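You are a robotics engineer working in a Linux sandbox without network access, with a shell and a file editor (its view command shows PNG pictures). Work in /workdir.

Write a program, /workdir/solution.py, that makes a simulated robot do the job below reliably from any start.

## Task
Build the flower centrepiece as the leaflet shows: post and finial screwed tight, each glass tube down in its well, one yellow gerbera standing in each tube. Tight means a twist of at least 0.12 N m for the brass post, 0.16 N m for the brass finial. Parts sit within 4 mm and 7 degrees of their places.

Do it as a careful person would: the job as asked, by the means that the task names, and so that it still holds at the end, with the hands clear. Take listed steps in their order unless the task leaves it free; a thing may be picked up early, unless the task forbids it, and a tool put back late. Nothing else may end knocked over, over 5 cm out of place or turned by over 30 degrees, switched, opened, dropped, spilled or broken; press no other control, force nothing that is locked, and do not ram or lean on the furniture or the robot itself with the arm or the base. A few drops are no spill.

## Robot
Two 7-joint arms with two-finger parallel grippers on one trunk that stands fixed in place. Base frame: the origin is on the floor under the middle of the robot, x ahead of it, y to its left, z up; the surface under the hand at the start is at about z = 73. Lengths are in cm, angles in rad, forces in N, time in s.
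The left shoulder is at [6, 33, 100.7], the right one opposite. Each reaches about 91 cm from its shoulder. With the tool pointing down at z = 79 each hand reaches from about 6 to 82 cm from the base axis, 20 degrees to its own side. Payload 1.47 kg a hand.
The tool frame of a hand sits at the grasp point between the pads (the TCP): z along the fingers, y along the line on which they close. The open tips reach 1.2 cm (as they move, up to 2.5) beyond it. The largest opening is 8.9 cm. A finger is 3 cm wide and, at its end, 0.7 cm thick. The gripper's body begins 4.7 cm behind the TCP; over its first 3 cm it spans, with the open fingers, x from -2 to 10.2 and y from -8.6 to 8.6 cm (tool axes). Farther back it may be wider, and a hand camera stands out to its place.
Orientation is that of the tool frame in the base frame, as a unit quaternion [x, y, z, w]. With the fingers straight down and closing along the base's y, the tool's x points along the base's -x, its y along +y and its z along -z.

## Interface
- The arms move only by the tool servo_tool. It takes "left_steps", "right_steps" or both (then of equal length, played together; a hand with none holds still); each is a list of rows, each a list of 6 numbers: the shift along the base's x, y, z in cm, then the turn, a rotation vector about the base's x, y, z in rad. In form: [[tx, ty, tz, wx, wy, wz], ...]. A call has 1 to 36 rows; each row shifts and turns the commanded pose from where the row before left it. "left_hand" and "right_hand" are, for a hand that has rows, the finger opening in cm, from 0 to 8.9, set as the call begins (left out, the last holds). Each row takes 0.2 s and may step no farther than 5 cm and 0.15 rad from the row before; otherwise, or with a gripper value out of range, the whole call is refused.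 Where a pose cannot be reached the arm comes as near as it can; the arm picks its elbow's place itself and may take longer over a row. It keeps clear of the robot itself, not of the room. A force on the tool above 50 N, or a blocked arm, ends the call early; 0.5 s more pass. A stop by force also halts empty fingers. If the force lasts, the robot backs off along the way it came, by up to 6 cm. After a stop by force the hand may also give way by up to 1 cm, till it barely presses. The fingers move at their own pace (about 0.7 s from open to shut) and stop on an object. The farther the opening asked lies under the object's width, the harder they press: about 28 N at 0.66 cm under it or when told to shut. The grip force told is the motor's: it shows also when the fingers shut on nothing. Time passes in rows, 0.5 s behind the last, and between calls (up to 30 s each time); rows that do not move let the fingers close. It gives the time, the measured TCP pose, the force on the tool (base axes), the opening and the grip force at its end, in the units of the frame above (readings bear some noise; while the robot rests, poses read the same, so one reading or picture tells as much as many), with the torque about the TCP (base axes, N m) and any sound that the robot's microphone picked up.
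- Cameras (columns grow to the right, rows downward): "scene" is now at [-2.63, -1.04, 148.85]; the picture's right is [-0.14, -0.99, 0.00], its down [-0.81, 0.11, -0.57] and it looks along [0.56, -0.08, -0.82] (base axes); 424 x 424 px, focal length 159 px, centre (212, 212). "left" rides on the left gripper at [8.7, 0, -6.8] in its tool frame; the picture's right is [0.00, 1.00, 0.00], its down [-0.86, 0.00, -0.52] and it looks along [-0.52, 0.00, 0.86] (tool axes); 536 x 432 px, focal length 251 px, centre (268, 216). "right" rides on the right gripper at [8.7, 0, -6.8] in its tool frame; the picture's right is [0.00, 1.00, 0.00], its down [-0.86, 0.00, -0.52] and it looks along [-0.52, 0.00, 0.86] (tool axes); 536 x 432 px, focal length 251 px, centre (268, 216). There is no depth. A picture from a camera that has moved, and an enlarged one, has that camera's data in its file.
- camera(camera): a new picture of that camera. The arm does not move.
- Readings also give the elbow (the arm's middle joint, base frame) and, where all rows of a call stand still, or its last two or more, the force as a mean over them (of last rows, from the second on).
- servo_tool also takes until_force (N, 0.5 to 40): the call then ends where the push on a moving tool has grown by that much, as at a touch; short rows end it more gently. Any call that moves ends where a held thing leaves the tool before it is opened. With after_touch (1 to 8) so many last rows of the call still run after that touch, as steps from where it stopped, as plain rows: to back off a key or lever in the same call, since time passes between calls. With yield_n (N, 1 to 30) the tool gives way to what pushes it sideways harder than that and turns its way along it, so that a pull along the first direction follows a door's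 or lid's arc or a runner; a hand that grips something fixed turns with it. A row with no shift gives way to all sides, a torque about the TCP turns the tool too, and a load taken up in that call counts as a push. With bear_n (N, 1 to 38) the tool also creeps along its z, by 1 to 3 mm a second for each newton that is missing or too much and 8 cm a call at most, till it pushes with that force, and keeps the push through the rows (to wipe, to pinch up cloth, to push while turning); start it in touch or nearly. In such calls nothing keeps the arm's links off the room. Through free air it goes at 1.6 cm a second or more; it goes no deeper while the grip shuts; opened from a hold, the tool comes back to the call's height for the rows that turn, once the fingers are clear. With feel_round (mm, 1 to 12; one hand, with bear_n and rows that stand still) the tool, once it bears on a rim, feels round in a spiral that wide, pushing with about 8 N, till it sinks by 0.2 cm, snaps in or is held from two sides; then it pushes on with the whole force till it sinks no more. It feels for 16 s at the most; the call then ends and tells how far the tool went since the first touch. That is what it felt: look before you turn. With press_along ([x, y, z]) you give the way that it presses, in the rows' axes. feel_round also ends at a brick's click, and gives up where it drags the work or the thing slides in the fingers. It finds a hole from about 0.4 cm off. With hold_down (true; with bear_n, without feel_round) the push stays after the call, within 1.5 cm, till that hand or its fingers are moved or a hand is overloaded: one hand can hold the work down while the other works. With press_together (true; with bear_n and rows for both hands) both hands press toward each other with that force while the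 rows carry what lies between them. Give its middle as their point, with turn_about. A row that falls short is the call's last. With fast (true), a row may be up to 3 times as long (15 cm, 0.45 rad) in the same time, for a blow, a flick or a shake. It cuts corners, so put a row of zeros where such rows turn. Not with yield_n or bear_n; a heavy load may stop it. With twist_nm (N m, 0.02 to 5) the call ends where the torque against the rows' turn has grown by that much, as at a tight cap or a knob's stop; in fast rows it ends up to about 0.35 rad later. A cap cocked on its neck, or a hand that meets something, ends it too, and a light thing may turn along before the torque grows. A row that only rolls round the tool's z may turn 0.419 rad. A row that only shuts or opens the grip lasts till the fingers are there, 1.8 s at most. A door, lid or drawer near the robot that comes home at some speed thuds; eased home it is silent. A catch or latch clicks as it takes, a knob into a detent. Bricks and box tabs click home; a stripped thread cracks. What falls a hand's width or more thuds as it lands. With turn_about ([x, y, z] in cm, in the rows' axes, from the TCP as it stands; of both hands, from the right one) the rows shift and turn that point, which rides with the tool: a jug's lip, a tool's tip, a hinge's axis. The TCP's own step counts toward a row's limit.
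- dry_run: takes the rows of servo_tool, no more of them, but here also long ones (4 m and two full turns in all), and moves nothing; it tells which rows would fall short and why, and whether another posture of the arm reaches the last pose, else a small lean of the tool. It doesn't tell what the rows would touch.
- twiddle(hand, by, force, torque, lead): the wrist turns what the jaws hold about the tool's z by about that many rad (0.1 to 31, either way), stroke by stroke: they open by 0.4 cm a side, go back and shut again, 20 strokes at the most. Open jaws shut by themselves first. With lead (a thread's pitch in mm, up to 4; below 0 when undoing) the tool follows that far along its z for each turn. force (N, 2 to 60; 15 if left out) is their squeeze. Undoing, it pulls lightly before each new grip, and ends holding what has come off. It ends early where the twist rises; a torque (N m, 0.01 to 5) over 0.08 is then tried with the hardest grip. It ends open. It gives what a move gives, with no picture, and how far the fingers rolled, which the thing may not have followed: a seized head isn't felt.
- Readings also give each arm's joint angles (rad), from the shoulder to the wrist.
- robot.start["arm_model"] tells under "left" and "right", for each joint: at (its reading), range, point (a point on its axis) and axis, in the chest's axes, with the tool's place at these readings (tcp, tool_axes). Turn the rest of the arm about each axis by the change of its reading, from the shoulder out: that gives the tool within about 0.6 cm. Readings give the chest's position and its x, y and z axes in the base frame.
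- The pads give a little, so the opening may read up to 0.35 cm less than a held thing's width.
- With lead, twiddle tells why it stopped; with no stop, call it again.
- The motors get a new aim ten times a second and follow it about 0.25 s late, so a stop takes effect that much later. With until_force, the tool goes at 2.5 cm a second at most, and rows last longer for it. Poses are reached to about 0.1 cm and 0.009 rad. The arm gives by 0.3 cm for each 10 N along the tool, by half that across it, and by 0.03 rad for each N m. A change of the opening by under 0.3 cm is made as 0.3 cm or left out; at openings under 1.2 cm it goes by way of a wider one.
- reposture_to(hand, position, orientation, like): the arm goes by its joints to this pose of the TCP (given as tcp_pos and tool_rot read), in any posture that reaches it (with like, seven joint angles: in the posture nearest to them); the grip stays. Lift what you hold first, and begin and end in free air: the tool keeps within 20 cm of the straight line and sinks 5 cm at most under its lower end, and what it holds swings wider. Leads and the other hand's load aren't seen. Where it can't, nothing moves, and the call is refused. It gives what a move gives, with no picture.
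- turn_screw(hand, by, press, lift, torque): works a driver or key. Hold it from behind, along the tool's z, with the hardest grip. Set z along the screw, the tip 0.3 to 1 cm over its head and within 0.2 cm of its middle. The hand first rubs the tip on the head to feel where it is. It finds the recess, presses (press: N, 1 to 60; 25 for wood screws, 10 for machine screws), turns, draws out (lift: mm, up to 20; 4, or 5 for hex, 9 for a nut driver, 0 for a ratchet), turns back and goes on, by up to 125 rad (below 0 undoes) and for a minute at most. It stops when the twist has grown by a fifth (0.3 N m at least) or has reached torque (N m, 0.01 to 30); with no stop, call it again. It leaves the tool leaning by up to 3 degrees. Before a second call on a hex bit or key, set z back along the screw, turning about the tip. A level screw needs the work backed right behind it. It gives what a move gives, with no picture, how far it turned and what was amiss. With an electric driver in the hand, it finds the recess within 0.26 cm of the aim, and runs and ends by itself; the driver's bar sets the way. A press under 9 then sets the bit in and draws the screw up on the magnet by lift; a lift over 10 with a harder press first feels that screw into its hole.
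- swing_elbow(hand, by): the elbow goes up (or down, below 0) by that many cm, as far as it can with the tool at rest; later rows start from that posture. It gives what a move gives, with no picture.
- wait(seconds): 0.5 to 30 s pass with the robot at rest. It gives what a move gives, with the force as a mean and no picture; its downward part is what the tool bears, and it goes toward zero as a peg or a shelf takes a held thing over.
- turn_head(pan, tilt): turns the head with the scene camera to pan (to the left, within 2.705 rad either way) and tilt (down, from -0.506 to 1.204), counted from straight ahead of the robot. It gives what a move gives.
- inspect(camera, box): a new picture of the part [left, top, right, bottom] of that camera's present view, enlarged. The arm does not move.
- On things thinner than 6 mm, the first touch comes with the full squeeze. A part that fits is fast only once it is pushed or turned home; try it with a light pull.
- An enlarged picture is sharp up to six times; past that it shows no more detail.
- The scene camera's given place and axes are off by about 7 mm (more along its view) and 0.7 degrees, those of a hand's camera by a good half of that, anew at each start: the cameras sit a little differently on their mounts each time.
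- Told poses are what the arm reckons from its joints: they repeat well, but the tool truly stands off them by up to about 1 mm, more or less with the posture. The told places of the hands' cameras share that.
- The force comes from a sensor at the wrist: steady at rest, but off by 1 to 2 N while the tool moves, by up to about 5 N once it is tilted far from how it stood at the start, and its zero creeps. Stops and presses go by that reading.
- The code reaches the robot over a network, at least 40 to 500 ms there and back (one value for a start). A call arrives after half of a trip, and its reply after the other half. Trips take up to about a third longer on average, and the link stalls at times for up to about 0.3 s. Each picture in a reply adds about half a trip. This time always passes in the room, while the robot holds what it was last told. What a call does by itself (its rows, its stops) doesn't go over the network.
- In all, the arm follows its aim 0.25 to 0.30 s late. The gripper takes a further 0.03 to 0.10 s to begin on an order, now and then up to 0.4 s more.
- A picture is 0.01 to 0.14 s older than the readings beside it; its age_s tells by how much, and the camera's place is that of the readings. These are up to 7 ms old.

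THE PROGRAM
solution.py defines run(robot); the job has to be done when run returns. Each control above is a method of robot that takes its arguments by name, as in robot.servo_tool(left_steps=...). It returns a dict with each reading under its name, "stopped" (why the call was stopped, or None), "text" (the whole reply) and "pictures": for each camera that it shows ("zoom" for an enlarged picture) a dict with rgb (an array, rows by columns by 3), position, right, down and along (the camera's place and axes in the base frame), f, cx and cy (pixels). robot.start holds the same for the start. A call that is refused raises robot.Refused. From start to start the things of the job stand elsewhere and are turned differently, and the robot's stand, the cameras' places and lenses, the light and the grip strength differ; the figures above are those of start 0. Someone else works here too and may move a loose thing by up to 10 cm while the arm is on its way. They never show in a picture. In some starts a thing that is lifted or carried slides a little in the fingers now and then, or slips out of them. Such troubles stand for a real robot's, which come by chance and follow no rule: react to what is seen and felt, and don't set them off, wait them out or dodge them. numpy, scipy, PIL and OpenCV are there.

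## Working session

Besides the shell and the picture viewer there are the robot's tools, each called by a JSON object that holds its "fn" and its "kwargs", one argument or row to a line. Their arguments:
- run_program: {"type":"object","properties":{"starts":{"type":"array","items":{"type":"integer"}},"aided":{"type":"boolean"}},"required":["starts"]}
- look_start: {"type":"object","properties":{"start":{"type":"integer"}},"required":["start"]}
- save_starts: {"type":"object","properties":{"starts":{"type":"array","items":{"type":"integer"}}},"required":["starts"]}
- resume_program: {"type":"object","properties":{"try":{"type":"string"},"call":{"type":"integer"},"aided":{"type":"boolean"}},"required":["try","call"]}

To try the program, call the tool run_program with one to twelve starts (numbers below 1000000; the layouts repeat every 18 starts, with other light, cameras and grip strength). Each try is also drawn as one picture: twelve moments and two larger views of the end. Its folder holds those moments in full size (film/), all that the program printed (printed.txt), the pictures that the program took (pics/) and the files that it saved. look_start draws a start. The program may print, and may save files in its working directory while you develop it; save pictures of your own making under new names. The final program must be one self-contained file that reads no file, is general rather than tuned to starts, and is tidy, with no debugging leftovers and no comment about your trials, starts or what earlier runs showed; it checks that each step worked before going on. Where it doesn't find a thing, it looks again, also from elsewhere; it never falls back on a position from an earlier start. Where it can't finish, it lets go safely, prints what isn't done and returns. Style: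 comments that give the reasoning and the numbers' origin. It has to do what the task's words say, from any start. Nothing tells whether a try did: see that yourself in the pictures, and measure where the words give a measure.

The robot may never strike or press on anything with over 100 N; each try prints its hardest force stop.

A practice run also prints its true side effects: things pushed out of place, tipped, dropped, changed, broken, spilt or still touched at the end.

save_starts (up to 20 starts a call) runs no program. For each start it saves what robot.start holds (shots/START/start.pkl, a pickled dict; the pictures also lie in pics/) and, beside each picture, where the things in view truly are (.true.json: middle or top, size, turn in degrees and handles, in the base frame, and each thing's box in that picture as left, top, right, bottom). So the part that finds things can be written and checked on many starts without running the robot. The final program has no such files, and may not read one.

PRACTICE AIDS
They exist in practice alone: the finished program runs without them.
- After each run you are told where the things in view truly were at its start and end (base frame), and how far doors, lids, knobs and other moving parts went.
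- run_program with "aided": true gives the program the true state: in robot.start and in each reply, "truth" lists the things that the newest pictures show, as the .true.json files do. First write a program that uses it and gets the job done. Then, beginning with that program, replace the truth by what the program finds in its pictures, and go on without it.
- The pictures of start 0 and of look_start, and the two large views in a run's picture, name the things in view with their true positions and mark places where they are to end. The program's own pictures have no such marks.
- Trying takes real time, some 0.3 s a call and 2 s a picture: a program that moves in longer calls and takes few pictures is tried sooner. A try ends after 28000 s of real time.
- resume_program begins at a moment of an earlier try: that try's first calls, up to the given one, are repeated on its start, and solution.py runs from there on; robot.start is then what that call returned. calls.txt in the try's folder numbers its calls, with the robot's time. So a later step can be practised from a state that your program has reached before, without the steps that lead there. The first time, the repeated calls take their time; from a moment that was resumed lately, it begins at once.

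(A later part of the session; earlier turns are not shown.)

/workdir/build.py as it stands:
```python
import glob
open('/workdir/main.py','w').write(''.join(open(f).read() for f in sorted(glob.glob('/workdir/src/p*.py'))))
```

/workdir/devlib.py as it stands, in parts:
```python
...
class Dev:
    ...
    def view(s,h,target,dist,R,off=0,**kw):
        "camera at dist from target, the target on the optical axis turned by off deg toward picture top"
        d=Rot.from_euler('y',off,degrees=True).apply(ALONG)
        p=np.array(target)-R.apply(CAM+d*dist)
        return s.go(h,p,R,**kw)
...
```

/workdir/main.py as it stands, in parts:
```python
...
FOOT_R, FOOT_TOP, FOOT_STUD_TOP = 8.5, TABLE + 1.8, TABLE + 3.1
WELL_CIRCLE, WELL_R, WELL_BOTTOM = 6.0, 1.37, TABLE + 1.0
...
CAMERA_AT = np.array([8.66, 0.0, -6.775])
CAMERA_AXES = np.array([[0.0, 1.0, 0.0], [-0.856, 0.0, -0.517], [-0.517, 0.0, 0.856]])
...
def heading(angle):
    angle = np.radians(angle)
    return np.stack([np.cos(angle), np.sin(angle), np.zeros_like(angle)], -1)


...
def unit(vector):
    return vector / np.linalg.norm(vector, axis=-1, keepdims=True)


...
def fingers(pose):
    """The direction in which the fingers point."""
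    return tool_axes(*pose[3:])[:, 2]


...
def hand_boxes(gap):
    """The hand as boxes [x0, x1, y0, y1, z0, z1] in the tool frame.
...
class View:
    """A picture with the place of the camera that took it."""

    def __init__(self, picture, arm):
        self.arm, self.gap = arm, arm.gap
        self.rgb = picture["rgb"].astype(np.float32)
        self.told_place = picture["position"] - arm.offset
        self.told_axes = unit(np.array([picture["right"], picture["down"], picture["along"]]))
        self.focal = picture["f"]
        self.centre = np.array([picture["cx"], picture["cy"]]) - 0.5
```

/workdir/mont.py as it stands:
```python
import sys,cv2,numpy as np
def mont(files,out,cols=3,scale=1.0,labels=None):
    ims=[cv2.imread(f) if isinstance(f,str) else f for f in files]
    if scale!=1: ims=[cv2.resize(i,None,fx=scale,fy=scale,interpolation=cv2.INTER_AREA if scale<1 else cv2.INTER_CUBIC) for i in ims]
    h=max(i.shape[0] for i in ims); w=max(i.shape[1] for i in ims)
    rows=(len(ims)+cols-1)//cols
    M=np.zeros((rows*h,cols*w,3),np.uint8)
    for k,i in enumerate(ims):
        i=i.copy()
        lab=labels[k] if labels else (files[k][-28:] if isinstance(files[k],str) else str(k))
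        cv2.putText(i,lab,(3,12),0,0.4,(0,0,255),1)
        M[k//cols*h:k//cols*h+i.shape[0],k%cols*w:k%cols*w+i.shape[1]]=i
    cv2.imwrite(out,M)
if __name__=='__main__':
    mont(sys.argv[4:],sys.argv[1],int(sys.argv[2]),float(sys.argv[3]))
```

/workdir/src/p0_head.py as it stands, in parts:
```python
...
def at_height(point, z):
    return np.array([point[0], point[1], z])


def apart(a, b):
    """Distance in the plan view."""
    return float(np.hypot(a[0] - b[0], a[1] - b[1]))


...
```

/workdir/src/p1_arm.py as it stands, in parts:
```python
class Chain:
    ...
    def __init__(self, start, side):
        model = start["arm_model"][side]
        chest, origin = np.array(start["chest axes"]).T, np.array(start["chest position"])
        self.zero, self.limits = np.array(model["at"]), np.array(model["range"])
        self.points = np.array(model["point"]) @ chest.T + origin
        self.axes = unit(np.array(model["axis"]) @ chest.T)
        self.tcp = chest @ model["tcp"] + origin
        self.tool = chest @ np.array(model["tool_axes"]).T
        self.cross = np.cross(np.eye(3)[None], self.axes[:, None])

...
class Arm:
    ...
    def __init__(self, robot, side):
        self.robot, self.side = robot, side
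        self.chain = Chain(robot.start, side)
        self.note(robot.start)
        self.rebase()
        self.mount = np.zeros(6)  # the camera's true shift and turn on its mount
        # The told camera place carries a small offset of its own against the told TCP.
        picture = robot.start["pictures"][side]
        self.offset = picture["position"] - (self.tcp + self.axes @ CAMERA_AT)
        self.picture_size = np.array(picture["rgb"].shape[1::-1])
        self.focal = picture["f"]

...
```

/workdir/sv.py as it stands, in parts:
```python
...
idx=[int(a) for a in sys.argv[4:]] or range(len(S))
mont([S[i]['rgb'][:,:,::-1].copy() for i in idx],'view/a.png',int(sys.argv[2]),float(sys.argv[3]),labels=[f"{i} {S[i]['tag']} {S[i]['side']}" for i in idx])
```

```bash
cd /workdir && cat > src/p2_view.py <<'EOF'

class View:
    """A picture with the place of the camera that took it."""

    def __init__(self, picture, arm):
        self.arm, self.gap = arm, arm.gap
        self.rgb = picture["rgb"]
        self.told_place = picture["position"] - arm.offset
        self.told_axes = unit(np.array([picture["right"], picture["down"], picture["along"]]))
        self.focal = picture["f"]
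        self.centre = np.array([picture["cx"], picture["cy"]]) - 0.5

    def camera(self, mount=None):
        """The camera's true place and axes (as rows)."""
        mount = self.arm.mount if mount is None else mount
        return (self.told_place + mount[:3] @ self.told_axes,
                Rotation.from_rotvec(mount[3:]).as_matrix() @ self.told_axes)

    def project(self, points, mount=None):
        place, axes = self.camera(mount)
        local = (points - place) @ axes.T
        return local[..., :2] / np.maximum(local[..., 2:], 0.5) * self.focal + self.centre

    def scale(self, point):
        """Pixels per cm at this point."""
        place, axes = self.camera()
        return self.focal / max((point - place) @ axes[2], 0.5)

    def logs(self, blur=0.8):
        """Logarithms of red, green and blue, with the foot's marble as neutral.

        In these, light and shade are a shift common to all three, and
        differences tell the colour.  The addend keeps dark grain quiet.
        """
        smooth = cv2.GaussianBlur(self.rgb.astype(np.float32), (0, 0), blur)
        return np.log(smooth / self.arm.white + 12.0)

    def unhidden(self):
        """Mask of the pixels that the hand's own fingers leave free."""
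        mask = np.ones(self.rgb.shape[:2], np.uint8)
        to_base = CAMERA_AXES.T @ self.told_axes
        for box in hand_boxes(self.gap)[:-4]:
            corners = np.array(list(itertools.product(*(box.reshape(3, 2) + [-0.25, 0.25]))))
            pixels = self.project((corners - CAMERA_AT) @ to_base + self.told_place)
            cv2.fillConvexPoly(mask, cv2.convexHull(pixels.round().astype(np.int32)), 0)
        return mask

    def sample(self, image, pixels):
        """The image's values at a 2-D array of pixels; NaN outside it and on the fingers."""
        image = image.astype(np.float32)
        image[self.unhidden() == 0] = np.nan
        return cv2.remap(image, pixels.astype(np.float32), None, cv2.INTER_LINEAR, borderValue=(np.nan,) * 4)

    def read(self, image, points):
        return self.sample(image, self.project(points))

    def steepness(self, points):
        """The cosine of the angle between the vertical and the rays to these points."""
        return unit(self.camera()[0] - points)[..., 2]


class Plan:
    """A grid over a level rectangle, on which pictures are laid to compare them."""

    def __init__(self, low, high, cell):
        self.cell = cell
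        self.x, self.y = np.meshgrid(np.arange(low[0], high[0], cell), np.arange(low[1], high[1], cell), indexing="ij")

    def points(self, z):
        return np.stack([self.x, self.y, np.broadcast_to(z, self.x.shape)], -1).astype(np.float32)

    def index(self, points):
        """The cells under these points, as an index into a map."""
        cells = np.round((np.asarray(points)[..., :2] - [self.x[0, 0], self.y[0, 0]]) / self.cell).astype(int)
        return tuple(np.moveaxis(np.clip(cells, 0, np.array(self.x.shape) - 1), -1, 0))

    def offsets(self, radius):
        """The x and y of a square kernel's cells."""
        span = np.arange(-int(radius / self.cell) - 1, int(radius / self.cell) + 2) * self.cell
        return np.meshgrid(span, span, indexing="ij")

    def moved(self, field, shift):
        """A map that holds at each cell the field's value at that cell plus the shift."""
        matrix = np.float32([[1, 0, -shift[1] / self.cell], [0, 1, -shift[0] / self.cell]])
        return cv2.warpAffine(field, matrix, field.shape[::-1])

    def peaks(self, score, least, spacing):
        """The cells of the score's peaks, best first."""
        score, cells = np.nan_to_num(score), []
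        while score.max() > least and len(cells) < 12:
            cell = np.unravel_index(score.argmax(), score.shape)
            cells.append(cell)
            score = np.where(np.hypot(self.x - self.x[cell], self.y - self.y[cell]) < spacing, 0, score)
        return cells

    def point(self, cell, z):
        return np.array([self.x[cell], self.y[cell], z])


def edge_field(plan, view, z, faint):
    """The edges seen in the plane at height z, and where that plane is seen.

    An edge is a complex number of twice its normal's angle, so that it reads
    alike whichever side is brighter.  Its size nears 1 once the contrast per
    cm is well above faint: a clear edge then counts no less than a glaring one.
    """
    flat = view.read(view.logs(), plan.points(z))
    along_x, along_y = np.gradient(flat, plan.cell, axis=(0, 1))
    field = ((along_x + 1j * along_y) ** 2).mean(-1)
    seen = np.isfinite(field)
    field = np.where(seen, field, 0)
    return field / (np.abs(field) + faint ** 2), seen.astype(np.float32)


def correlate(image, kernel):
    return cv2.filter2D(image.astype(np.float32), -1, kernel.astype(np.float32), borderType=cv2.BORDER_CONSTANT)


def ring_votes(plan, field, seen, radius, width):
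    """Per cell: how well edges run round it at this radius, and how much of that ring is seen."""
    x, y = plan.offsets(radius + 2 * width)
    ring = np.exp(-0.5 * ((np.hypot(x, y) - radius) / width) ** 2)
    ring /= ring.sum()
    angle = 2 * np.arctan2(y, x)
    return correlate(field.real, ring * np.cos(angle)) + correlate(field.imag, ring * np.sin(angle)), correlate(seen, ring)


def five_fold(plan, score):
    """The best mean of a score over five places on the wells' circle, and the angle that gives it."""
    angles = np.arange(0.0, 72.0, 2.0)
    best, angle = np.full(score.shape, -1.0), np.zeros(score.shape)
    for turn in angles:
        mean = sum(plan.moved(score, shift) for shift in five_places(np.zeros(3), turn)) / 5
        angle[mean > best] = turn
        best = np.maximum(best, mean)
    return best, angle


def five_places(centre, angle):
    return centre + WELL_CIRCLE * heading(angle + 72.0 * np.arange(5))

EOF
python3 - <<'EOF'
s=open('/workdir/src/p1_arm.py').read()
s=s.replace("        # The told camera place","        self.white = np.ones(3, np.float32)  # its colour cast\n        # The told camera place")
open('/workdir/src/p1_arm.py','w').write(s)
EOF
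cat > off.py <<'EOF'
import pickle,glob,sys,time,os
os.system('python3 /workdir/build.py')
from main import *
from mont import mont
np.set_printoptions(precision=3,suppress=True,linewidth=220)
class FA:
    def __init__(s,side): s.side=side; s.mount=np.zeros(6); s.white=np.ones(3,np.float32)
def mkview(d,A):
    v=View.__new__(View); v.__dict__.update(d); v.arm=A[d['side']]; return v
def load(n,cal=True):
    f=sorted(glob.glob(f'/workdir/runs/*_start{n}/survey.pkl'))[-1]; D=pickle.load(open(f,'rb'))
    A={s:FA(s) for s in('left','right')}
    if cal and os.path.exists(f'/workdir/cal/{n}.pkl'):
        for s,(m,w) in pickle.load(open(f'/workdir/cal/{n}.pkl','rb')).items(): A[s].mount=m; A[s].white=w
    V=[mkview(d,A) for d in D['views']]
    T={}
    for t in D['truth']:
        k=[k for k in('foot','holder','glass','gerbera','post','finial','stand','rest') if k in t['name']]
        if k and not any(np.linalg.norm(np.array(t['centre'])-u['centre'])<.5 for u in T.get(k[0],[])): T.setdefault(k[0],[]).append(t)
    return V,T,A
def starts(): return sorted({int(f.split('_start')[1].split('/')[0]) for f in glob.glob('/workdir/runs/*/survey.pkl')})
def top(img):
    img=np.nan_to_num(np.asarray(img,float))[::-1,::-1]
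    if img.ndim==2: img=np.repeat(img[...,None],3,2)
    return np.clip(img,0,255).astype('u1')[:,:,::-1].copy()
EOF
cat > t1.py <<'EOF'
from off import *
ims=[]
for n in starts():
    V,T,A=load(n,False); t=time.time()
    plan=Plan((25,-60),(80,25),.2); S=[v for v in V if v.tag=='survey' and v.side=='right']
    tot=np.zeros((4,)+plan.x.shape,np.float32)
    for v in S:
        f,seen=edge_field(plan,v,FOOT_TOP,.3)
        tot+=np.array(ring_votes(plan,f,seen,FOOT_R,.15)+ring_votes(plan,f,seen,WELL_R,.15))
    rim=tot[0]/(tot[1]+.5); w,ang=five_fold(plan,tot[2]/(tot[3]+.5))
    sc=np.minimum(rim,2*w)
    print(n,T['foot'][0]['centre'],T['foot'][0]['yaw']%72,[(plan.point(c,0)[:2],round(float(rim[c]),2),round(w[c],2),ang[c]) for c in plan.peaks(sc,.05,3)[:2]],round(time.time()-t,1))
EOF
python3 t1.py
```

```text
18 [49.5, -6.4, 74.5] 6.0 [(array([49.4, -6.4]), 0.41, np.float64(0.47), np.float64(6.0)), (array([ 51.4, -38.2]), 0.15, np.float64(0.09), np.float64(36.0))] 0.3
19 [46.1, -7.5, 74.5] 53.0 [(array([46. , -7.6]), 0.36, np.float64(0.33), np.float64(54.0)), (array([ 48.2, -39.2]), 0.2, np.float64(0.1), np.float64(10.0))] 0.5
20 [59.4, -22.2, 74.5] 70.0 [(array([ 59. , -22.2]), 0.47, np.float64(0.42), np.float64(70.0)), (array([52. ,  0.4]), 0.16, np.float64(0.08), np.float64(44.0))] 0.4
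21 [50.3, -12.3, 74.5] 1.0 [(array([ 50.2, -12.4]), 0.53, np.float64(0.47), np.float64(0.0)), (array([49.6, 17.6]), 0.17, np.float64(0.08), np.float64(62.0))] 0.4
22 [48.4, -12.7, 74.5] 65.0 [(array([ 48.4, -12.2]), 0.47, np.float64(0.41), np.float64(66.0)), (array([42.2, 19.2]), 0.2, np.float64(0.09), np.float64(42.0))] 0.4
23 [54.7, -6.8, 74.5] 49.0 [(array([54.4, -6.2]), 0.59, np.float64(0.5), np.float64(48.0)), (array([52. , 24.6]), 0.14, np.float64(0.07), np.float64(62.0))] 0.4
24 [50.4, -9.0, 74.5] 64.0 [(array([50. , -9.2]), 0.54, np.float64(0.53), np.float64(64.0)), (array([ 74.6, -39. ]), 0.2, np.float64(0.13), np.float64(62.0))] 0.4
25 [55.7, -22.4, 74.5] 7.0 [(array([ 56.2, -22. ]), 0.49, np.float64(0.48), np.float64(8.0)), (array([56. ,  9.4]), 0.2, np.float64(0.1), np.float64(40.0))] 0.4
26 [58.4, -15.7, 74.5] 71.0 [(array([ 58.4, -15.2]), 0.57, np.float64(0.52), np.float64(0.0)), (array([ 74., -48.]), 0.17, np.float64(0.09), np.float64(36.0))] 0.4
27 [52.4, -12.6, 74.5] 22.0 [(array([ 52.8, -12.4]), 0.53, np.float64(0.51), np.float64(22.0)), (array([54.4, 19. ]), 0.21, np.float64(0.12), np.float64(60.0))] 0.4
```

```bash
cd /workdir && cat > src/p3_fit.py <<'EOF'

# What sets a thing off from its surroundings, as weights on red, green and blue.
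DARKER = np.array([-1.0, -1.0, -1.0]) / 3
WARMER = np.array([1.0, 0.3, -1.0])
YELLOWER = np.array([0.5, 0.5, -1.0])
GREENER = np.array([-0.5, 1.0, -0.5])


def circle(centre, radius, axis=UP, count=60):
    across = unit(np.cross(axis, UP if abs(axis[2]) < 0.9 else heading(0.0)))
    angle = np.linspace(0, 2 * np.pi, count, endpoint=False)[:, None]
    return centre + radius * (np.cos(angle) * across + np.sin(angle) * np.cross(axis, across))


def turned(base, axis, outline):
    """Points on a turned body, from its outline of (radius, height) pairs."""
    return np.concatenate([circle(base + height * axis, radius, axis, 36) for radius, height in outline])


class Trace:
    """Where one picture shows the edge of one convex body, near its expected outline."""

    COUNT = 48

    def __init__(self, view, smooth, body, cue, reach):
        corners = view.project(body)
        hull = cv2.convexHull(corners.astype(np.float32), returnPoints=False)[:, 0]
        sides = corners[np.roll(hull, -1)] - corners[hull]
        lengths = np.linalg.norm(sides, axis=1)
        ends = np.cumsum(lengths)
        along = (np.arange(self.COUNT) + 0.5) / self.COUNT * ends[-1]
        side = np.searchsorted(ends, along)
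        self.view, self.first, self.second = view, hull[side], np.roll(hull, -1)[side]
        self.blend = (1 - (ends[side] - along) / lengths[side])[:, None]
        self.normal = unit(sides[side])[:, ::-1] * [1, -1]
        self.scale = view.scale(body.mean(0))
        expected = self.outline(body)
        self.normal *= np.sign(((expected - expected.mean(0)) * self.normal).sum())

        # Read the colours along each normal, in half pixels from inside to outside.
        count = int(2 * max(reach * self.scale, 2.0))
        steps = np.arange(-count - 2, count + 3) / 2
        pixels = expected[:, None] + steps[None, :, None] * self.normal[:, None]
        colours = cv2.remap(smooth, pixels.astype(np.float32), None, cv2.INTER_LINEAR, borderValue=(np.nan,) * 4)
        self.visible = np.isfinite(colours).all((1, 2))
        colours = np.nan_to_num(colours) + 12.0
        drop = (colours[:, :-4] - colours[:, 4:]) / colours.mean(1, keepdims=True)
        strength = np.sqrt((drop ** 2).mean(-1)) if cue is None else drop @ cue
        steps = steps[2:-2]
        best = (strength * (1 - 0.4 * (steps / steps[-1]) ** 2)).argmax(1)
        self.found = self.visible & (best > 0) & (best < len(steps) - 1) & (strength.max(1) > 0.025)
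        best = np.clip(best, 1, len(steps) - 2)
        before, peak, after = (strength[np.arange(self.COUNT), best + k] for k in (-1, 0, 1))
        between_steps = np.clip((after - before) / np.maximum(4 * peak - 2 * before - 2 * after, 1e-6), -1, 1)
        self.edge = expected + (steps[best] + between_steps / 2)[:, None] * self.normal

    def outline(self, body, mount=None):
        return self.view.project(body[self.first] * (1 - self.blend) + body[self.second] * self.blend, mount)

    def misses(self, body, mount=None):
        """How far the body's outline lies outside each edge that was found, in pixels."""
        return ((self.outline(body, mount) - self.edge) * self.normal).sum(1)[self.found]


def fit(views, shape, guess, spread, reaches, calibrate=False):
    """Lay a shape's outlines on the edges in the pictures.

    shape turns the parameters into a list of (convex body, cue).  spread is how
    far each may stray from its guess, and reaches are the shrinking distances
    in which edges are sought.  To calibrate, the last six parameters are the
    camera's mount.  Returns the parameters and, per picture and body, the
    share of the outline that has its edge where it should.
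    """
    values = guess = np.array(guess, float)
    spread = np.array(spread, float)
    smooths = []
    for view in views:
        smooths.append(cv2.GaussianBlur(view.rgb.astype(np.float32), (0, 0), 0.9))
        smooths[-1][view.unhidden() == 0] = np.nan

    def trace(reach):
        if calibrate:
            views[0].arm.mount = values[-6:].copy()
        return [[Trace(view, smooth, body, cue, reach) for body, cue in shape(values)]
                for view, smooth in zip(views, smooths)]

    def misses(trial, traces, tolerance):
        bodies, mount = shape(trial), trial[-6:] if calibrate else None
        parts = [one.misses(body, mount) / max(tolerance * one.scale, 0.6)
                 for row in traces for one, (body, _) in zip(row, bodies)]
        # Stray edges weigh in by their logarithm only; the pull toward the guess stays a square.
        edges = np.concatenate(parts)
        return np.r_[np.sign(edges) * np.sqrt(np.log1p(edges ** 2)), (trial - guess) / spread]

    for reach in reaches:
        values = least_squares(misses, values, x_scale=spread, args=(trace(reach), reach / 5), max_nfev=12).x
    shares = [[(np.abs(one.misses(body)) < max(0.08 * one.scale, 1.0)).sum() / max(one.visible.sum(), one.COUNT / 2)
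               for one, (body, _) in zip(row, shape(values))] for row in trace(0.3)]
    return values, np.array(shares)


def foot_shape(values):
    """The bare foot at x, y with a well at the given angle."""
    centre = at_height(values, FOOT_TOP)
    wells = [(circle(well - 0.15 * UP, WELL_R), None) for well in five_places(centre, values[2])]
    stud = turned(centre, UP, ((STUD_R, 0.0), (STUD_R, FOOT_STUD_TOP - FOOT_TOP)))
    return [(circle(centre, FOOT_R, count=120), WARMER), (stud, YELLOWER)] + wells

EOF
cat >> off.py <<'EOF'
def overlay(v,bodies,s=1):
    im=cv2.resize(v.rgb[:,:,::-1].copy(),None,fx=s,fy=s,interpolation=cv2.INTER_CUBIC)
    sm=v.rgb.astype('f')
    for b,c in bodies:
        t=Trace(v,sm,b,c,.2)
        for u,w in t.outline(b):
            u,w=int(round((u+.5)*s-.5)),int(round((w+.5)*s-.5))
            if 0<=u<im.shape[1] and 0<=w<im.shape[0]: im[w,u]=(0,0,255)
    return im
EOF
mkdir -p cal; cat > t2.py <<'EOF'
from off import *
SP=[2,2,10]+[.6]*3+[.012]*3
for n in starts():
    V,T,A=load(n,False); F=T['foot'][0]; out={}
    for s in('right','left'):
        t=time.time(); S=[v for v in V if v.tag=='calib' and v.side==s]
        x,q=fit(S,foot_shape,[F['centre'][0]+.4,F['centre'][1]-.4,F['yaw']+1]+[0]*6,SP,(1.6,.8,.4,.2,.15),True)
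        pts=circle(at_height(x,FOOT_TOP),3.2)[None]; w=np.nanmedian(np.concatenate([v.read(v.rgb,pts)[0] for v in S]),0); out[s]=(x[3:],(w/w.mean()).astype('f'))
        print(n,s[0],x[:3]-[*F['centre'][:2],F['yaw']],x[3:6],x[6:]*1000,q[:,0].mean().round(2),q[:,1].mean().round(2),q[:,2:].mean().round(2),w/w.mean(),round(time.time()-t,1))
        S2=[v for v in V if v.tag=='survey' and v.side==s and abs(v.told_place[1]-x[1])<25]
        y,q=fit(S2,foot_shape,x,[.01,.01,.1]+SP[3:],(.4,.2),True); print('      survey-only diff',(y-x)[3:6],(y-x)[6:]*1000)
    pickle.dump(out,open(f'cal/{n}.pkl','wb'))
EOF
python3 t2.py
```

```text
18 r [-0.009  0.034 -0.422] [-0.027 -0.087  0.543] [-2.639  4.255 -1.54 ] 1.0 0.91 0.83 [1.034 1.006 0.96 ] 0.5
      survey-only diff [-0.034 -0.001 -0.008] [ 0.201 -1.428  3.198]
18 l [-0.028  0.019  0.195] [0.04  0.173 0.325] [-4.406  1.234  3.463] 1.0 0.85 0.89 [1.025 1.009 0.966] 0.5
      survey-only diff [ 0.172  0.101 -0.037] [-1.465  4.216 -5.991]
19 r [-0.025  0.033  0.438] [-0.36  -0.187  0.9  ] [4.934 3.722 0.167] 1.0 0.84 0.79 [1.039 1.026 0.935] 0.6
      survey-only diff [-0.146 -0.154  0.028] [ 4.077 -3.98   0.743]
19 l [-0.002 -0.027  0.463] [-0.115 -0.156 -0.543] [5.674 4.735 2.544] 1.0 0.85 0.82 [1.038 1.031 0.931] 0.5
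      survey-only diff [ 0.254  0.09  -0.073] [-2.195  6.557 -0.641]
20 r [-0.022 -0.117  0.013] [ 0.19  -0.283 -0.411] [-0.672  2.303 -1.646] 1.0 0.8 0.85 [1.07  1.027 0.903] 0.5
      survey-only diff [ 0.072 -0.076  0.038] [ 2.827  2.33  -4.292]
20 l [-0.012 -0.012 -0.343] [-0.202 -0.006  0.624] [-6.982  5.761 -9.907] 1.0 1.0 0.84 [1.064 1.025 0.911] 0.5Traceback (most recent call last):
  File "/workdir/t2.py", line 11, in <module>
    y,q=fit(S2,foot_shape,x,[.01,.01,.1]+SP[3:],(.4,.2),True); print('      survey-only diff',(y-x)[3:6],(y-x)[6:]*1000)
        ~~~^^^^^^^^^^^^^^^^^^^^^^^^^^^^^^^^^^^^^^^^^^^^^^^^^^
  File "/workdir/main.py", line 508, in fit
    values = least_squares(misses, values, x_scale=spread, args=(trace(reach), reach / 5), max_nfev=12).x
                                                                 ~~~~~^^^^^^^
  File "/workdir/main.py", line 495, in trace
    views[0].arm.mount = values[-6:].copy()
    ~~~~~^^^
IndexError: list index out of range
```

```bash
cd /workdir && cat > t2.py <<'EOF'
from off import *
import main
SP=[2,2,10]+[.6]*3+[.012]*3
for n in starts():
    V,T,A=load(n,False); F=T['foot'][0]; out={}
    for s in('right','left'):
        t=time.time(); S=[v for v in V if v.tag=='calib' and v.side==s]
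        x,q=fit(S,foot_shape,[F['centre'][0]+.4,F['centre'][1]-.4,F['yaw']+1]+[0]*6,SP,(1.6,.8,.4,.2,.15),True)
        pts=circle(at_height(x,FOOT_TOP),3.2)[None]; w=np.nanmedian(np.concatenate([v.read(v.rgb,pts)[0] for v in S]),0); out[s]=(x[3:],(w/w.mean()).astype('f'))
        if s=='left': continue
        print(n,s[0],x[:3]-[*F['centre'][:2],F['yaw']],x[3:6],x[6:]*1000)
        o=[]
        for v in [v for v in V if v.side==s]:
            u=v.project(at_height(x,FOOT_TOP))
            if not(60<u[0]<476 and 40<u[1]<330): continue
            y,q=fit([v],lambda p:[(circle(np.array([p[0],p[1],FOOT_TOP]),FOOT_R+p[2],count=120),WARMER)],[x[0],x[1],0],[1,1,1],(.4,.2))
            o.append(f"{v.tag[0]}{u.round().astype(int)}{((y-[x[0],x[1],0])*100).round().astype(int)}")
        print('    ',' '.join(o))
    pickle.dump(out,open(f'cal/{n}.pkl','wb'))
EOF
python3 t2.py
```

```text
18 r [-0.009  0.034 -0.422] [-0.027 -0.087  0.543] [-2.639  4.255 -1.54 ]
     s[ 79 315][ 5 10  6] s[ 80 151][ 8 -1  4] s[215 152][ 1 -3  1] s[216 315][5 6 3] c[271 219][0 0 1] c[270 219][-1  0  0] c[272 218][-1 -1  1] c[271 220][0 1 0] c[271 218][-3  0  2]
19 r [-0.025  0.033  0.438] [-0.36  -0.187  0.9  ] [4.934 3.722 0.167]
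     s[ 95 263][-3 -1  5] s[ 95 145][-3  3  4] s[226 145][-1 -2  3] s[226 263][-1 -1  2] c[279 216][0 0 1] c[279 218][-2 -1  1] c[278 218][-1 -2  2] c[279 219][-2  0  0] c[278 218][-1  2  2]
20 r [-0.022 -0.117  0.013] [ 0.19  -0.283 -0.411] [-0.672  2.303 -1.646]
     s[71 63][-13  16   1] s[ 71 175][-14   6   1] s[ 71 287][-7 -4 -1] s[196 288][  2 -11   2] s[197 175][-7  0  1] s[197  61][-5 11  3] s[323  60][6 6 3] s[324 174][-1  0  3] s[324 287][ 3 -7  3] c[271 225][0 0 0] c[270 223][-1 -1  1] c[266 225][-1  0  0] c[268 221][-1  1  1] c[269 223][-2  0  2]
21 r [-0.095 -0.036 -0.794] [ 0.179 -0.124  0.237] [-2.807  8.192 -3.25 ]
     s[129 236][22  3  3] s[129 121][23 -8  3] s[257 120][  4 -16   2] s[257 236][1 2 0] c[272 223][0 0 0] c[270 222][-1 -3  0] c[269 221][0 0 1] c[272 221][0 1 0] c[271 221][-3  2  1]
22 r [-0.015  0.006  0.489] [0.291 0.228 0.447] [-0.516 -1.001 -0.5  ]
     s[126 246][-10  -8   5] s[127 129][-10   1   4] s[257 129][-2  3  4] s[256 246][-3 -2  1] c[265 213][-1  0  1] c[263 213][-3  0  1] c[261 212][-1  0  1] c[263 211][0 1 1] c[263 212][-1 -1  1]
23 r [ 0.022  0.098 -0.576] [ 0.267  0.085 -0.26 ] [-6.898 -8.532 -8.591]
     s[ 88 320][20  3 -1] s[ 88 205][16 -3  3] s[87 91][ 18 -19   4] s[215  90][  6 -14   4] s[216 204][ 3 -1  2] s[217 318][6 7 3] c[254 221][0 0 1] c[256 217][-4 -2  2] c[258 218][ 0  1 -1] c[258 219][1 1 2] c[256 219][0 0 1]
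24 r [-0.009 -0.08   0.71 ] [-0.221 -0.44   0.266] [0.135 1.032 5.215]
     s[106 235][-16  -7   2] s[107 119][-21  -1   0] s[236 121][-6  5  2] s[235 236][-8 -3  2] c[279 228][0 0 1] c[277 226][-2  0  1] c[275 229][-1 -2  2] c[275 225][0 1 1] c[275 226][-1 -1  1]
25 r [-0.111  0.087  0.274] [0.038 0.238 0.136] [ 6.432 -6.033  3.706]
     s[64 76][-12   4   4] s[ 64 192][-12  -1   2] s[ 64 308][-16 -10   7] s[193 309][ 3 -7  3] s[193 194][-4 -2  3] s[193  78][-4 -4  5] s[324  79][2 3 5] s[323 195][5 2 2] s[322 309][ 5 -4  3] c[261 209][ 1 -1  1] c[262 210][0 0 1] c[263 206][-1 -3  2] c[265 209][-1  1  1] c[262 209][0 0 2]
26 r [-0.017 -0.025  0.258] [0.221 0.148 0.274] [-4.487 -4.374  0.059]
     s[148 294][ 3 -8  2] s[148 179][-5 -3  3] s[148  64][-3 -3  4] s[277  64][-2  1  4] s[277 179][-2  2  2] s[276 294][-1 -4  3] c[260 220][-1  0  1] c[262 218][-2  0  1] c[261 217][-1 -1  2] c[263 217][-1  0  1] c[262 216][-2  0  1]
27 r [ 0.086 -0.029  0.46 ] [0.087 0.251 0.149] [ 2.744 -0.157 -6.341]
     s[129 217][-1 -2  3] s[128 101][-7 11  4] s[257 100][-7  7  3] s[257 216][ 0 -3  3] c[268 207][0 0 1] c[268 208][ 3 -3  1] c[270 209][-2 -2  1] c[265 208][-2  3  2] c[267 208][-3  0  1]
```

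```bash
cd /workdir && python3 - <<'EOF'
s=open('t2.py').read()
s=s.replace("S=[v for v in V if v.tag=='calib' and v.side==s]","S=[v for v in V if v.side==s and (abs(v.project(np.array(F['centre']))-[268,190])<[210,150]).all()]")
s=s.replace("if s=='left': continue","")
s=s.replace("print('    ',' '.join(o))","if n in(20,21,23): print('    ',' '.join(o))")
open('t2.py','w').write(s)
EOF
python3 t2.py
```

```text
18 r [-0.009  0.032 -0.178] [-0.057 -0.085  0.553] [-2.685  3.152  2.404]
18 l [-0.026  0.02  -0.238] [0.035 0.168 0.327] [-4.24   1.158 -4.128]
19 r [-0.026  0.032  0.444] [-0.389 -0.198  0.916] [5.289 2.655 0.09 ]
19 l [-0.002 -0.026  0.398] [-0.115 -0.155 -0.543] [5.641 4.773 1.4  ]
20 r [-0.024 -0.116 -0.204] [ 0.18  -0.33  -0.387] [ 0.984  1.997 -5.527]
     s[70 64][-8  2 -1] s[ 71 176][-5  1  0] s[ 72 288][ 2 -2  0] s[197 288][ 4 -6  2] s[196 175][-5 -4  0] s[196  61][-7  0  1] s[323  60][-3 -2  2] s[324 174][-6 -2  2] s[324 287][-1 -3  3] c[271 224][-3  0  0] c[270 223][-1 -1  0] c[266 225][-1  0  0] c[268 221][-1  2  1] c[269 223][-2  0  2]
20 l [-0.016 -0.002 -0.227] [-0.22  -0.028  0.626] [-6.113  5.502 -7.838]
     s[460 289][ 2  3 -1] s[459 171][-5  4  1] s[458  54][-3 -2  3] c[280 223][-1  0  1] c[277 220][0 0 1] c[279 220][-1  0  1] c[277 223][-1  1  2] c[278 223][0 0 1]
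21 r [-0.095 -0.041 -0.188] [ 0.157 -0.149  0.257] [-1.932  7.37   7.097]
     s[129 234][ 1 -2  2] s[130 119][-1  4  1] s[258 120][ 0 -2  1] s[257 236][-1 -1  0] c[272 223][-1 -1 -1] c[270 222][-1 -3  0] c[269 221][-1  1  0] c[272 221][ 1  1 -1] c[271 221][-3  3  0]
21 l [-0.019 -0.061 -0.253] [ 0.2   -0.009 -0.012] [-3.61   5.846  2.653]
     s[387 235][-1  5  1] s[387 119][-4  0  1] c[270 221][-1  0  1] c[268 219][-2 -1  0] c[268 220][0 1 0] c[270 218][1 0 0] c[268 219][-2  1  1]
22 r [-0.015  0.007  0.346] [0.288 0.216 0.455] [-0.076 -1.034 -3.004]
22 l [ 0.027 -0.019  0.275] [-0.036 -0.14   0.183] [-4.851 -7.375 11.456]
23 r [ 0.022  0.097 -0.203] [ 0.27   0.08  -0.249] [-6.851 -8.525 -2.374]
     s[ 87 319][ 5 -6 -3] s[ 88 204][ 0 -3  3] s[87 90][ 1 -8  4] s[215  89][ 1 -3  4] s[216 203][-1  0  2] s[216 318][ 2 -3  3] c[254 221][1 0 1] c[256 217][-4 -2  2] c[258 219][ 0  1 -1] c[258 219][2 1 2] c[256 219][0 0 1]
23 l [ 0.044  0.046 -0.308] [-0.27  -0.065  0.677] [ 1.078  0.464 -4.451]
     s[351 320][4 2 4] s[351 204][1 3 3] s[350  86][-1 -1  3] c[276 217][ 0 -1  1] c[275 217][ 0 -2  2] c[276 218][ 0 -2  0] c[274 217][-1  1  2] c[276 218][0 2 0]
24 r [-0.009 -0.077  0.427] [-0.201 -0.426  0.258] [-0.369  1.75   0.295]
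24 l [ 0.05  -0.021  0.435] [ 0.409 -0.019  0.661] [-2.482  0.772  3.211]
25 r [-0.113  0.088  0.098] [0.031 0.233 0.155] [ 6.6   -6.15   0.407]
25 l [0.027 0.052 0.022] [-0.071  0.076  0.095] [ 0.135 -4.508  2.548]
26 r [-0.018 -0.025  0.261] [0.224 0.116 0.286] [-3.344 -4.243 -0.01 ]
26 l [-0.031 -0.033  0.038] [ 0.193  0.095 -0.378] [ 7.294  2.892 -1.428]
27 r [ 0.085 -0.029  0.295] [0.061 0.232 0.169] [ 3.481 -0.954 -9.182]
27 l [ 0.024 -0.012  0.406] [ 0.05  -0.019  0.089] [-1.029 -6.018  4.8  ]
```

```bash
cd /workdir && cat > t3.py <<'EOF'
from off import *
import warnings; warnings.simplefilter('ignore')
def st(V,pts):
    r=np.concatenate([v.read(v.logs(),np.array(pts)[None])[0] for v in V if v.steepness(np.array(pts)[0])>.8]); r=r[np.isfinite(r[:,0])]
    f=np.c_[r[:,0]-r[:,1],r[:,1]-r[:,2],r.mean(1)]
    p=np.percentile(f,[10,50,90],axis=0); return ' '.join('/'.join('%d'%round(100*a) for a in p[:,k]) for k in range(2))+' L%.1f'%p[1,2]
for n in starts():
    V,T,A=load(n); S=[v for v in V if v.tag=='survey']; F=np.array(T['foot'][0]['centre']); C=lambda k,i=0:np.array(T[k][i]['centre']); ry=T['rest'][0]['yaw']
    fl=sorted(T['gerbera'],key=lambda t:t['centre'][0]); g=np.array(fl[0]['centre']); d=heading(ry)
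    o=dict(table=st(S,circle(at_height(F,73),10.5)),beige=st(S,circle(np.array([55,-72,73]),3)),post=st(S,circle(C('post')+.5*UP,.6)),fin=st(S,circle(C('finial')+.9*UP,.9)),stem=st(S,[g+d*k+.3*UP for k in np.arange(-1,6,.2)]),petal=st(S,circle(g+d*7.9,2,d)[:30]),stand=st(S,circle(C('stand')+[2.9,0,0],.6)),floor=st(S,circle(np.array([22,0,73]),2)))
    print(n,' | '.join(f'{k} {v}' for k,v in o.items()))
ims=[]
for n in starts():
    V,T,A=load(n); S=[v for v in V if v.tag=='survey']; t=time.time()
    plan=Plan((24,-70),(86,30),.1); P=plan.points(83); a=b=0
    for v in S:
        f,seen=edge_field(plan,v,83,.5); s,w=ring_votes(plan,f,seen,1.2,.14); k=np.clip((v.steepness(P)-.72)/.2,0,1)
        a=a+s*k; b=b+w*k
    sc=a/(b+.3)
    tt=[np.array(t['centre']) for t in T['glass'] if t['tilt']<10]
    print(n,len(tt),[(round(float(sc[c]),2),round(min(apart(plan.point(c,0),u) for u in tt),1)) for c in plan.peaks(sc,.1,2.4)[:8]],round(time.time()-t,1))
    ims.append(top(sc*400))
mont(ims[:4],'view/a.png',2,.8)
EOF
python3 t3.py
```

```text
18 table -18/-17/-15 -13/-12/-11 L4.9 | beige 3/4/5 11/11/11 L4.7 | post 10/19/25 58/89/123 L4.5 | fin 2/22/26 36/106/119 L4.3 | stem -28/-26/-22 27/33/42 L4.7 | petal -1/11/32 2/51/155 L4.3 | stand 16/18/19 28/33/36 L4.7 | floor -9/-4/23 6/13/38 L3.9
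19 table -19/-17/-16 -14/-13/-10 L5.0 | beige 3/4/6 10/11/15 L4.9 | post -12/14/24 -8/76/128 L4.7 | fin 17/21/24 80/104/116 L4.4 | stem -27/-25/-23 31/39/50 L4.7 | petal -1/12/27 6/37/154 L4.4 | stand 15/16/17 27/30/32 L5.0 | floor -9/-7/19 1/18/30 L3.6
20 table -19/-17/-15 -13/-12/-10 L5.0 | beige 2/3/3 9/10/11 L5.2 | post 0/20/27 19/115/137 L4.4 | fin 1/22/25 20/109/127 L4.4 | stem -26/-22/-20 26/36/50 L4.9 | petal 3/17/29 20/61/179 L4.6 | stand 16/17/17 32/34/35 L4.9 | floor -9/-8/6 5/13/20 L3.8
21 table -19/-17/-16 -13/-12/-11 L5.1 | beige 3/3/4 9/9/11 L5.3 | post 1/20/23 21/95/117 L4.7 | fin 2/21/24 27/100/118 L4.7 | stem -26/-24/-20 36/42/52 L4.8 | petal -3/19/38 6/64/166 L4.5 | stand 16/17/18 28/30/32 L5.1 | floor -10/-8/22 1/15/42 L3.8
22 table -19/-18/-16 -14/-13/-11 L5.1 | beige 4/4/4 9/10/11 L5.3 | post -3/14/23 5/64/119 L5.0 | fin 0/20/24 15/100/115 L4.5 | stem -27/-25/-19 33/39/55 L4.8 | petal -6/13/32 0/47/139 L4.6 | stand 16/17/18 30/31/35 L5.0 | floor -9/-5/19 5/16/35 L3.9
23 table -19/-17/-15 -13/-12/-10 L5.0 | beige 3/4/6 11/13/20 L4.9 | post 7/22/26 43/112/129 L4.2 | fin 0/23/27 24/114/131 L4.4 | stem -27/-25/-22 26/43/53 L4.7 | petal -5/12/31 9/62/158 L4.2 | stand 15/16/18 25/30/39 L5.0 | floor -8/-5/18 3/18/30 L3.7
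24 table -19/-17/-16 -14/-13/-11 L4.9 | beige 5/6/7 11/13/15 L5.0 | post -1/20/28 34/110/139 L4.5 | fin 6/21/25 37/106/124 L4.5 | stem -27/-26/-23 29/34/48 L4.7 | petal -8/7/29 -2/30/160 L4.7 | stand 16/17/18 30/32/35 L4.8 | floor -10/-6/-4 7/18/22 L3.7
25 table -18/-17/-14 -13/-12/-10 L4.9 | beige 1/2/3 8/8/10 L4.9 | post 17/21/25 63/103/123 L4.3 | fin -3/20/25 48/92/123 L4.7 | stem -30/-25/-22 17/33/45 L4.6 | petal -7/8/32 -2/38/152 L4.2 | stand 7/17/18 10/31/38 L4.8 | floor -9/-5/0 3/16/23 L3.6
26 table -19/-17/-13 -14/-12/-9 L4.9 | beige 3/3/3 9/10/12 L5.1 | post 14/20/26 72/107/142 L4.3 | fin 7/22/24 28/106/123 L4.4 | stem -25/-23/-21 30/35/45 L4.8 | petal -1/6/35 4/27/151 L4.6 | stand 16/16/17 29/31/34 L4.9 | floor -8/-6/23 8/18/40 L3.7
27 table -18/-17/-15 -13/-12/-11 L5.0 | beige 2/2/3 8/8/9 L5.1 | post 12/21/24 66/100/120 L4.5 | fin 7/20/23 42/95/108 L4.6 | stem -28/-25/-24 37/40/48 L4.8 | petal -5/12/31 4/48/164 L4.5 | stand 16/16/18 28/30/32 L5.0 | floor -9/-6/5 7/14/20 L3.8
18 5 [(0.54, 0.1), (0.54, 0.0), (0.54, 0.1), (0.49, 0.0), (0.47, 17.0), (0.39, 9.6), (0.38, 14.5), (0.36, 19.3)] 1.3
19 4 [(0.62, 0.0), (0.58, 0.0), (0.58, 0.1), (0.55, 0.0), (0.32, 18.8), (0.3, 13.3), (0.3, 15.9), (0.29, 12.4)] 1.8
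20 5 [(0.48, 0.1), (0.47, 0.1), (0.47, 0.1), (0.41, 0.1), (0.41, 0.1), (0.39, 10.1), (0.3, 15.2), (0.27, 7.9)] 1.8
21 5 [(0.61, 0.0), (0.6, 0.1), (0.6, 0.1), (0.56, 0.1), (0.54, 0.1), (0.32, 21.4), (0.32, 14.3), (0.31, 15.6)] 1.8
22 5 [(0.52, 0.0), (0.49, 0.1), (0.47, 0.1), (0.46, 0.1), (0.42, 0.1), (0.31, 12.9), (0.31, 11.9), (0.3, 12.1)] 1.8
23 5 [(0.66, 0.1), (0.65, 0.1), (0.64, 0.1), (0.64, 0.0), (0.63, 0.0), (0.42, 12.1), (0.34, 10.8), (0.33, 9.0)] 1.8
24 5 [(0.53, 0.1), (0.53, 0.1), (0.53, 0.0), (0.51, 0.0), (0.5, 0.1), (0.29, 9.8), (0.29, 10.6), (0.29, 6.2)] 1.8
25 5 [(0.6, 0.1), (0.52, 0.1), (0.47, 0.1), (0.45, 14.6), (0.45, 0.1), (0.41, 0.1), (0.35, 8.0), (0.34, 18.7)] 1.8
26 5 [(0.55, 0.1), (0.54, 0.1), (0.5, 0.1), (0.49, 0.1), (0.43, 0.1), (0.41, 31.5), (0.33, 20.7), (0.3, 15.3)] 1.8
27 5 [(0.54, 0.0), (0.49, 0.1), (0.48, 0.1), (0.47, 0.1), (0.45, 0.1), (0.32, 9.9), (0.31, 17.7), (0.29, 5.1)] 1.9
```

```bash
cd /workdir && cat > t3.py <<'EOF'
from off import *
import warnings; warnings.simplefilter('ignore')
def line_field(plan,view,z,faint,sig):
    flat=view.read(view.logs(.6).mean(-1),plan.points(z)); flat=cv2.GaussianBlur(flat,(0,0),sig/plan.cell)
    gx,gy=np.gradient(flat,plan.cell); xx,xy=np.gradient(gx,plan.cell); yy=np.gradient(gy,plan.cell,axis=1)
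    seen=np.isfinite(xx+yy+xy); f=np.where(seen&(xx+yy>0),xx-yy+2j*xy,0)
    return f/(abs(f)+faint),seen.astype('f')
for faint,sig,wd in((1.5,.08,.1),(3,.08,.1)):
  ims=[];print(faint,sig,wd)
  for n in starts():
    V,T,A=load(n); S=[v for v in V if v.tag=='survey']; t=time.time()
    plan=Plan((24,-70),(86,30),.1); P=plan.points(83); a=b=0; best=np.zeros((2,)+plan.x.shape)
    for v in S:
        f,seen=line_field(plan,v,83,faint,sig); s,w=ring_votes(plan,f,seen,1.2,wd); k=np.clip((v.steepness(P)-.72)/.2,0,1)
        a=a+s*k; b=b+w*k; best=np.array([np.maximum(best[0],s),np.maximum(best[1],np.minimum(best[0],s))])
    sc=np.minimum(a/(b+.5),best[1])
    tt=[np.array(t['centre']) for t in T['glass'] if t['tilt']<10]
    print(n,len(tt),[(round(float(sc[c]),2),round(min(apart(plan.point(c,0),u) for u in tt),1)) for c in plan.peaks(sc,.05,2.4)[:7]],round(time.time()-t,1))
    ims.append(top(sc*600))
mont(ims[:4],'view/a.png',2,.8)
EOF
python3 t3.py
```

```text
1.5 0.08 0.1
18 5 [(0.46, 0.1), (0.43, 0.1), (0.43, 0.1), (0.35, 0.1), (0.3, 0.1), (0.23, 22.1), (0.21, 23.1)] 1.1
19 4 [(0.48, 0.0), (0.48, 0.0), (0.48, 0.1), (0.48, 0.1), (0.26, 15.9), (0.23, 13.2), (0.23, 12.6)] 1.6
20 5 [(0.42, 0.2), (0.4, 0.2), (0.39, 0.0), (0.37, 0.1), (0.33, 0.1), (0.22, 9.9), (0.21, 14.4)] 1.6
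21 5 [(0.49, 0.0), (0.47, 0.1), (0.46, 0.1), (0.43, 0.1), (0.4, 0.1), (0.24, 15.8), (0.22, 12.5)] 1.6
22 5 [(0.43, 0.0), (0.43, 0.1), (0.4, 0.1), (0.4, 0.1), (0.39, 0.1), (0.23, 15.0), (0.23, 11.8)] 1.7
23 5 [(0.51, 0.1), (0.51, 0.0), (0.51, 0.1), (0.5, 0.1), (0.49, 0.0), (0.26, 9.1), (0.26, 10.8)] 1.7
24 5 [(0.48, 0.1), (0.47, 0.0), (0.45, 0.1), (0.41, 0.0), (0.4, 0.1), (0.22, 10.4), (0.22, 9.8)] 1.7
25 5 [(0.49, 0.1), (0.45, 0.1), (0.42, 0.0), (0.41, 0.1), (0.27, 0.0), (0.26, 6.5), (0.25, 9.4)] 1.7
26 5 [(0.46, 0.1), (0.46, 0.1), (0.4, 0.1), (0.38, 0.2), (0.36, 0.1), (0.21, 11.5), (0.21, 15.4)] 1.7
27 5 [(0.45, 0.1), (0.43, 0.1), (0.42, 0.0), (0.39, 0.1), (0.35, 0.1), (0.24, 9.0), (0.23, 5.0)] 1.6
3 0.08 0.1
18 5 [(0.4, 0.1), (0.39, 0.1), (0.39, 0.1), (0.31, 0.1), (0.25, 0.1), (0.18, 22.3), (0.18, 23.1)] 1.0
19 4 [(0.44, 0.0), (0.43, 0.1), (0.43, 0.0), (0.42, 0.1), (0.21, 15.9), (0.19, 12.7), (0.18, 13.2)] 1.6
20 5 [(0.38, 0.2), (0.36, 0.2), (0.35, 0.0), (0.33, 0.1), (0.29, 0.1), (0.19, 9.9), (0.17, 15.1)] 1.6
21 5 [(0.46, 0.0), (0.44, 0.1), (0.43, 0.1), (0.4, 0.1), (0.37, 0.1), (0.21, 15.8), (0.19, 10.1)] 1.7
22 5 [(0.38, 0.0), (0.38, 0.1), (0.35, 0.1), (0.35, 0.1), (0.34, 0.1), (0.19, 15.0), (0.19, 11.8)] 1.6
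23 5 [(0.47, 0.1), (0.46, 0.0), (0.46, 0.1), (0.45, 0.0), (0.45, 0.1), (0.23, 10.8), (0.22, 9.1)] 1.6
24 5 [(0.43, 0.1), (0.42, 0.0), (0.4, 0.1), (0.37, 0.0), (0.36, 0.1), (0.19, 10.4), (0.18, 9.8)] 1.6
25 5 [(0.43, 0.1), (0.39, 0.1), (0.37, 0.0), (0.35, 0.1), (0.24, 0.0), (0.22, 6.5), (0.21, 5.4)] 1.6
26 5 [(0.41, 0.1), (0.41, 0.1), (0.36, 0.1), (0.34, 0.2), (0.32, 0.1), (0.18, 11.5), (0.17, 15.4)] 1.5
27 5 [(0.4, 0.1), (0.38, 0.1), (0.38, 0.0), (0.35, 0.1), (0.32, 0.1), (0.2, 5.0), (0.2, 9.0)] 1.6
```

```bash
cd /workdir && cat > t4.py <<'EOF'
from off import *
V,T,A=load(19); S=[v for v in V if v.tag=='survey']
c=np.array([68,-23.3,74.3]); plan=Plan(c[:2]-8,c[:2]+8,.05)
ims=[top(v.read(v.rgb,plan.points(74.3))) for v in S if v.steepness(c)>.7]
mont(ims,'view/a.png',4)
EOF
python3 t4.py
```

```text
(no output)
```

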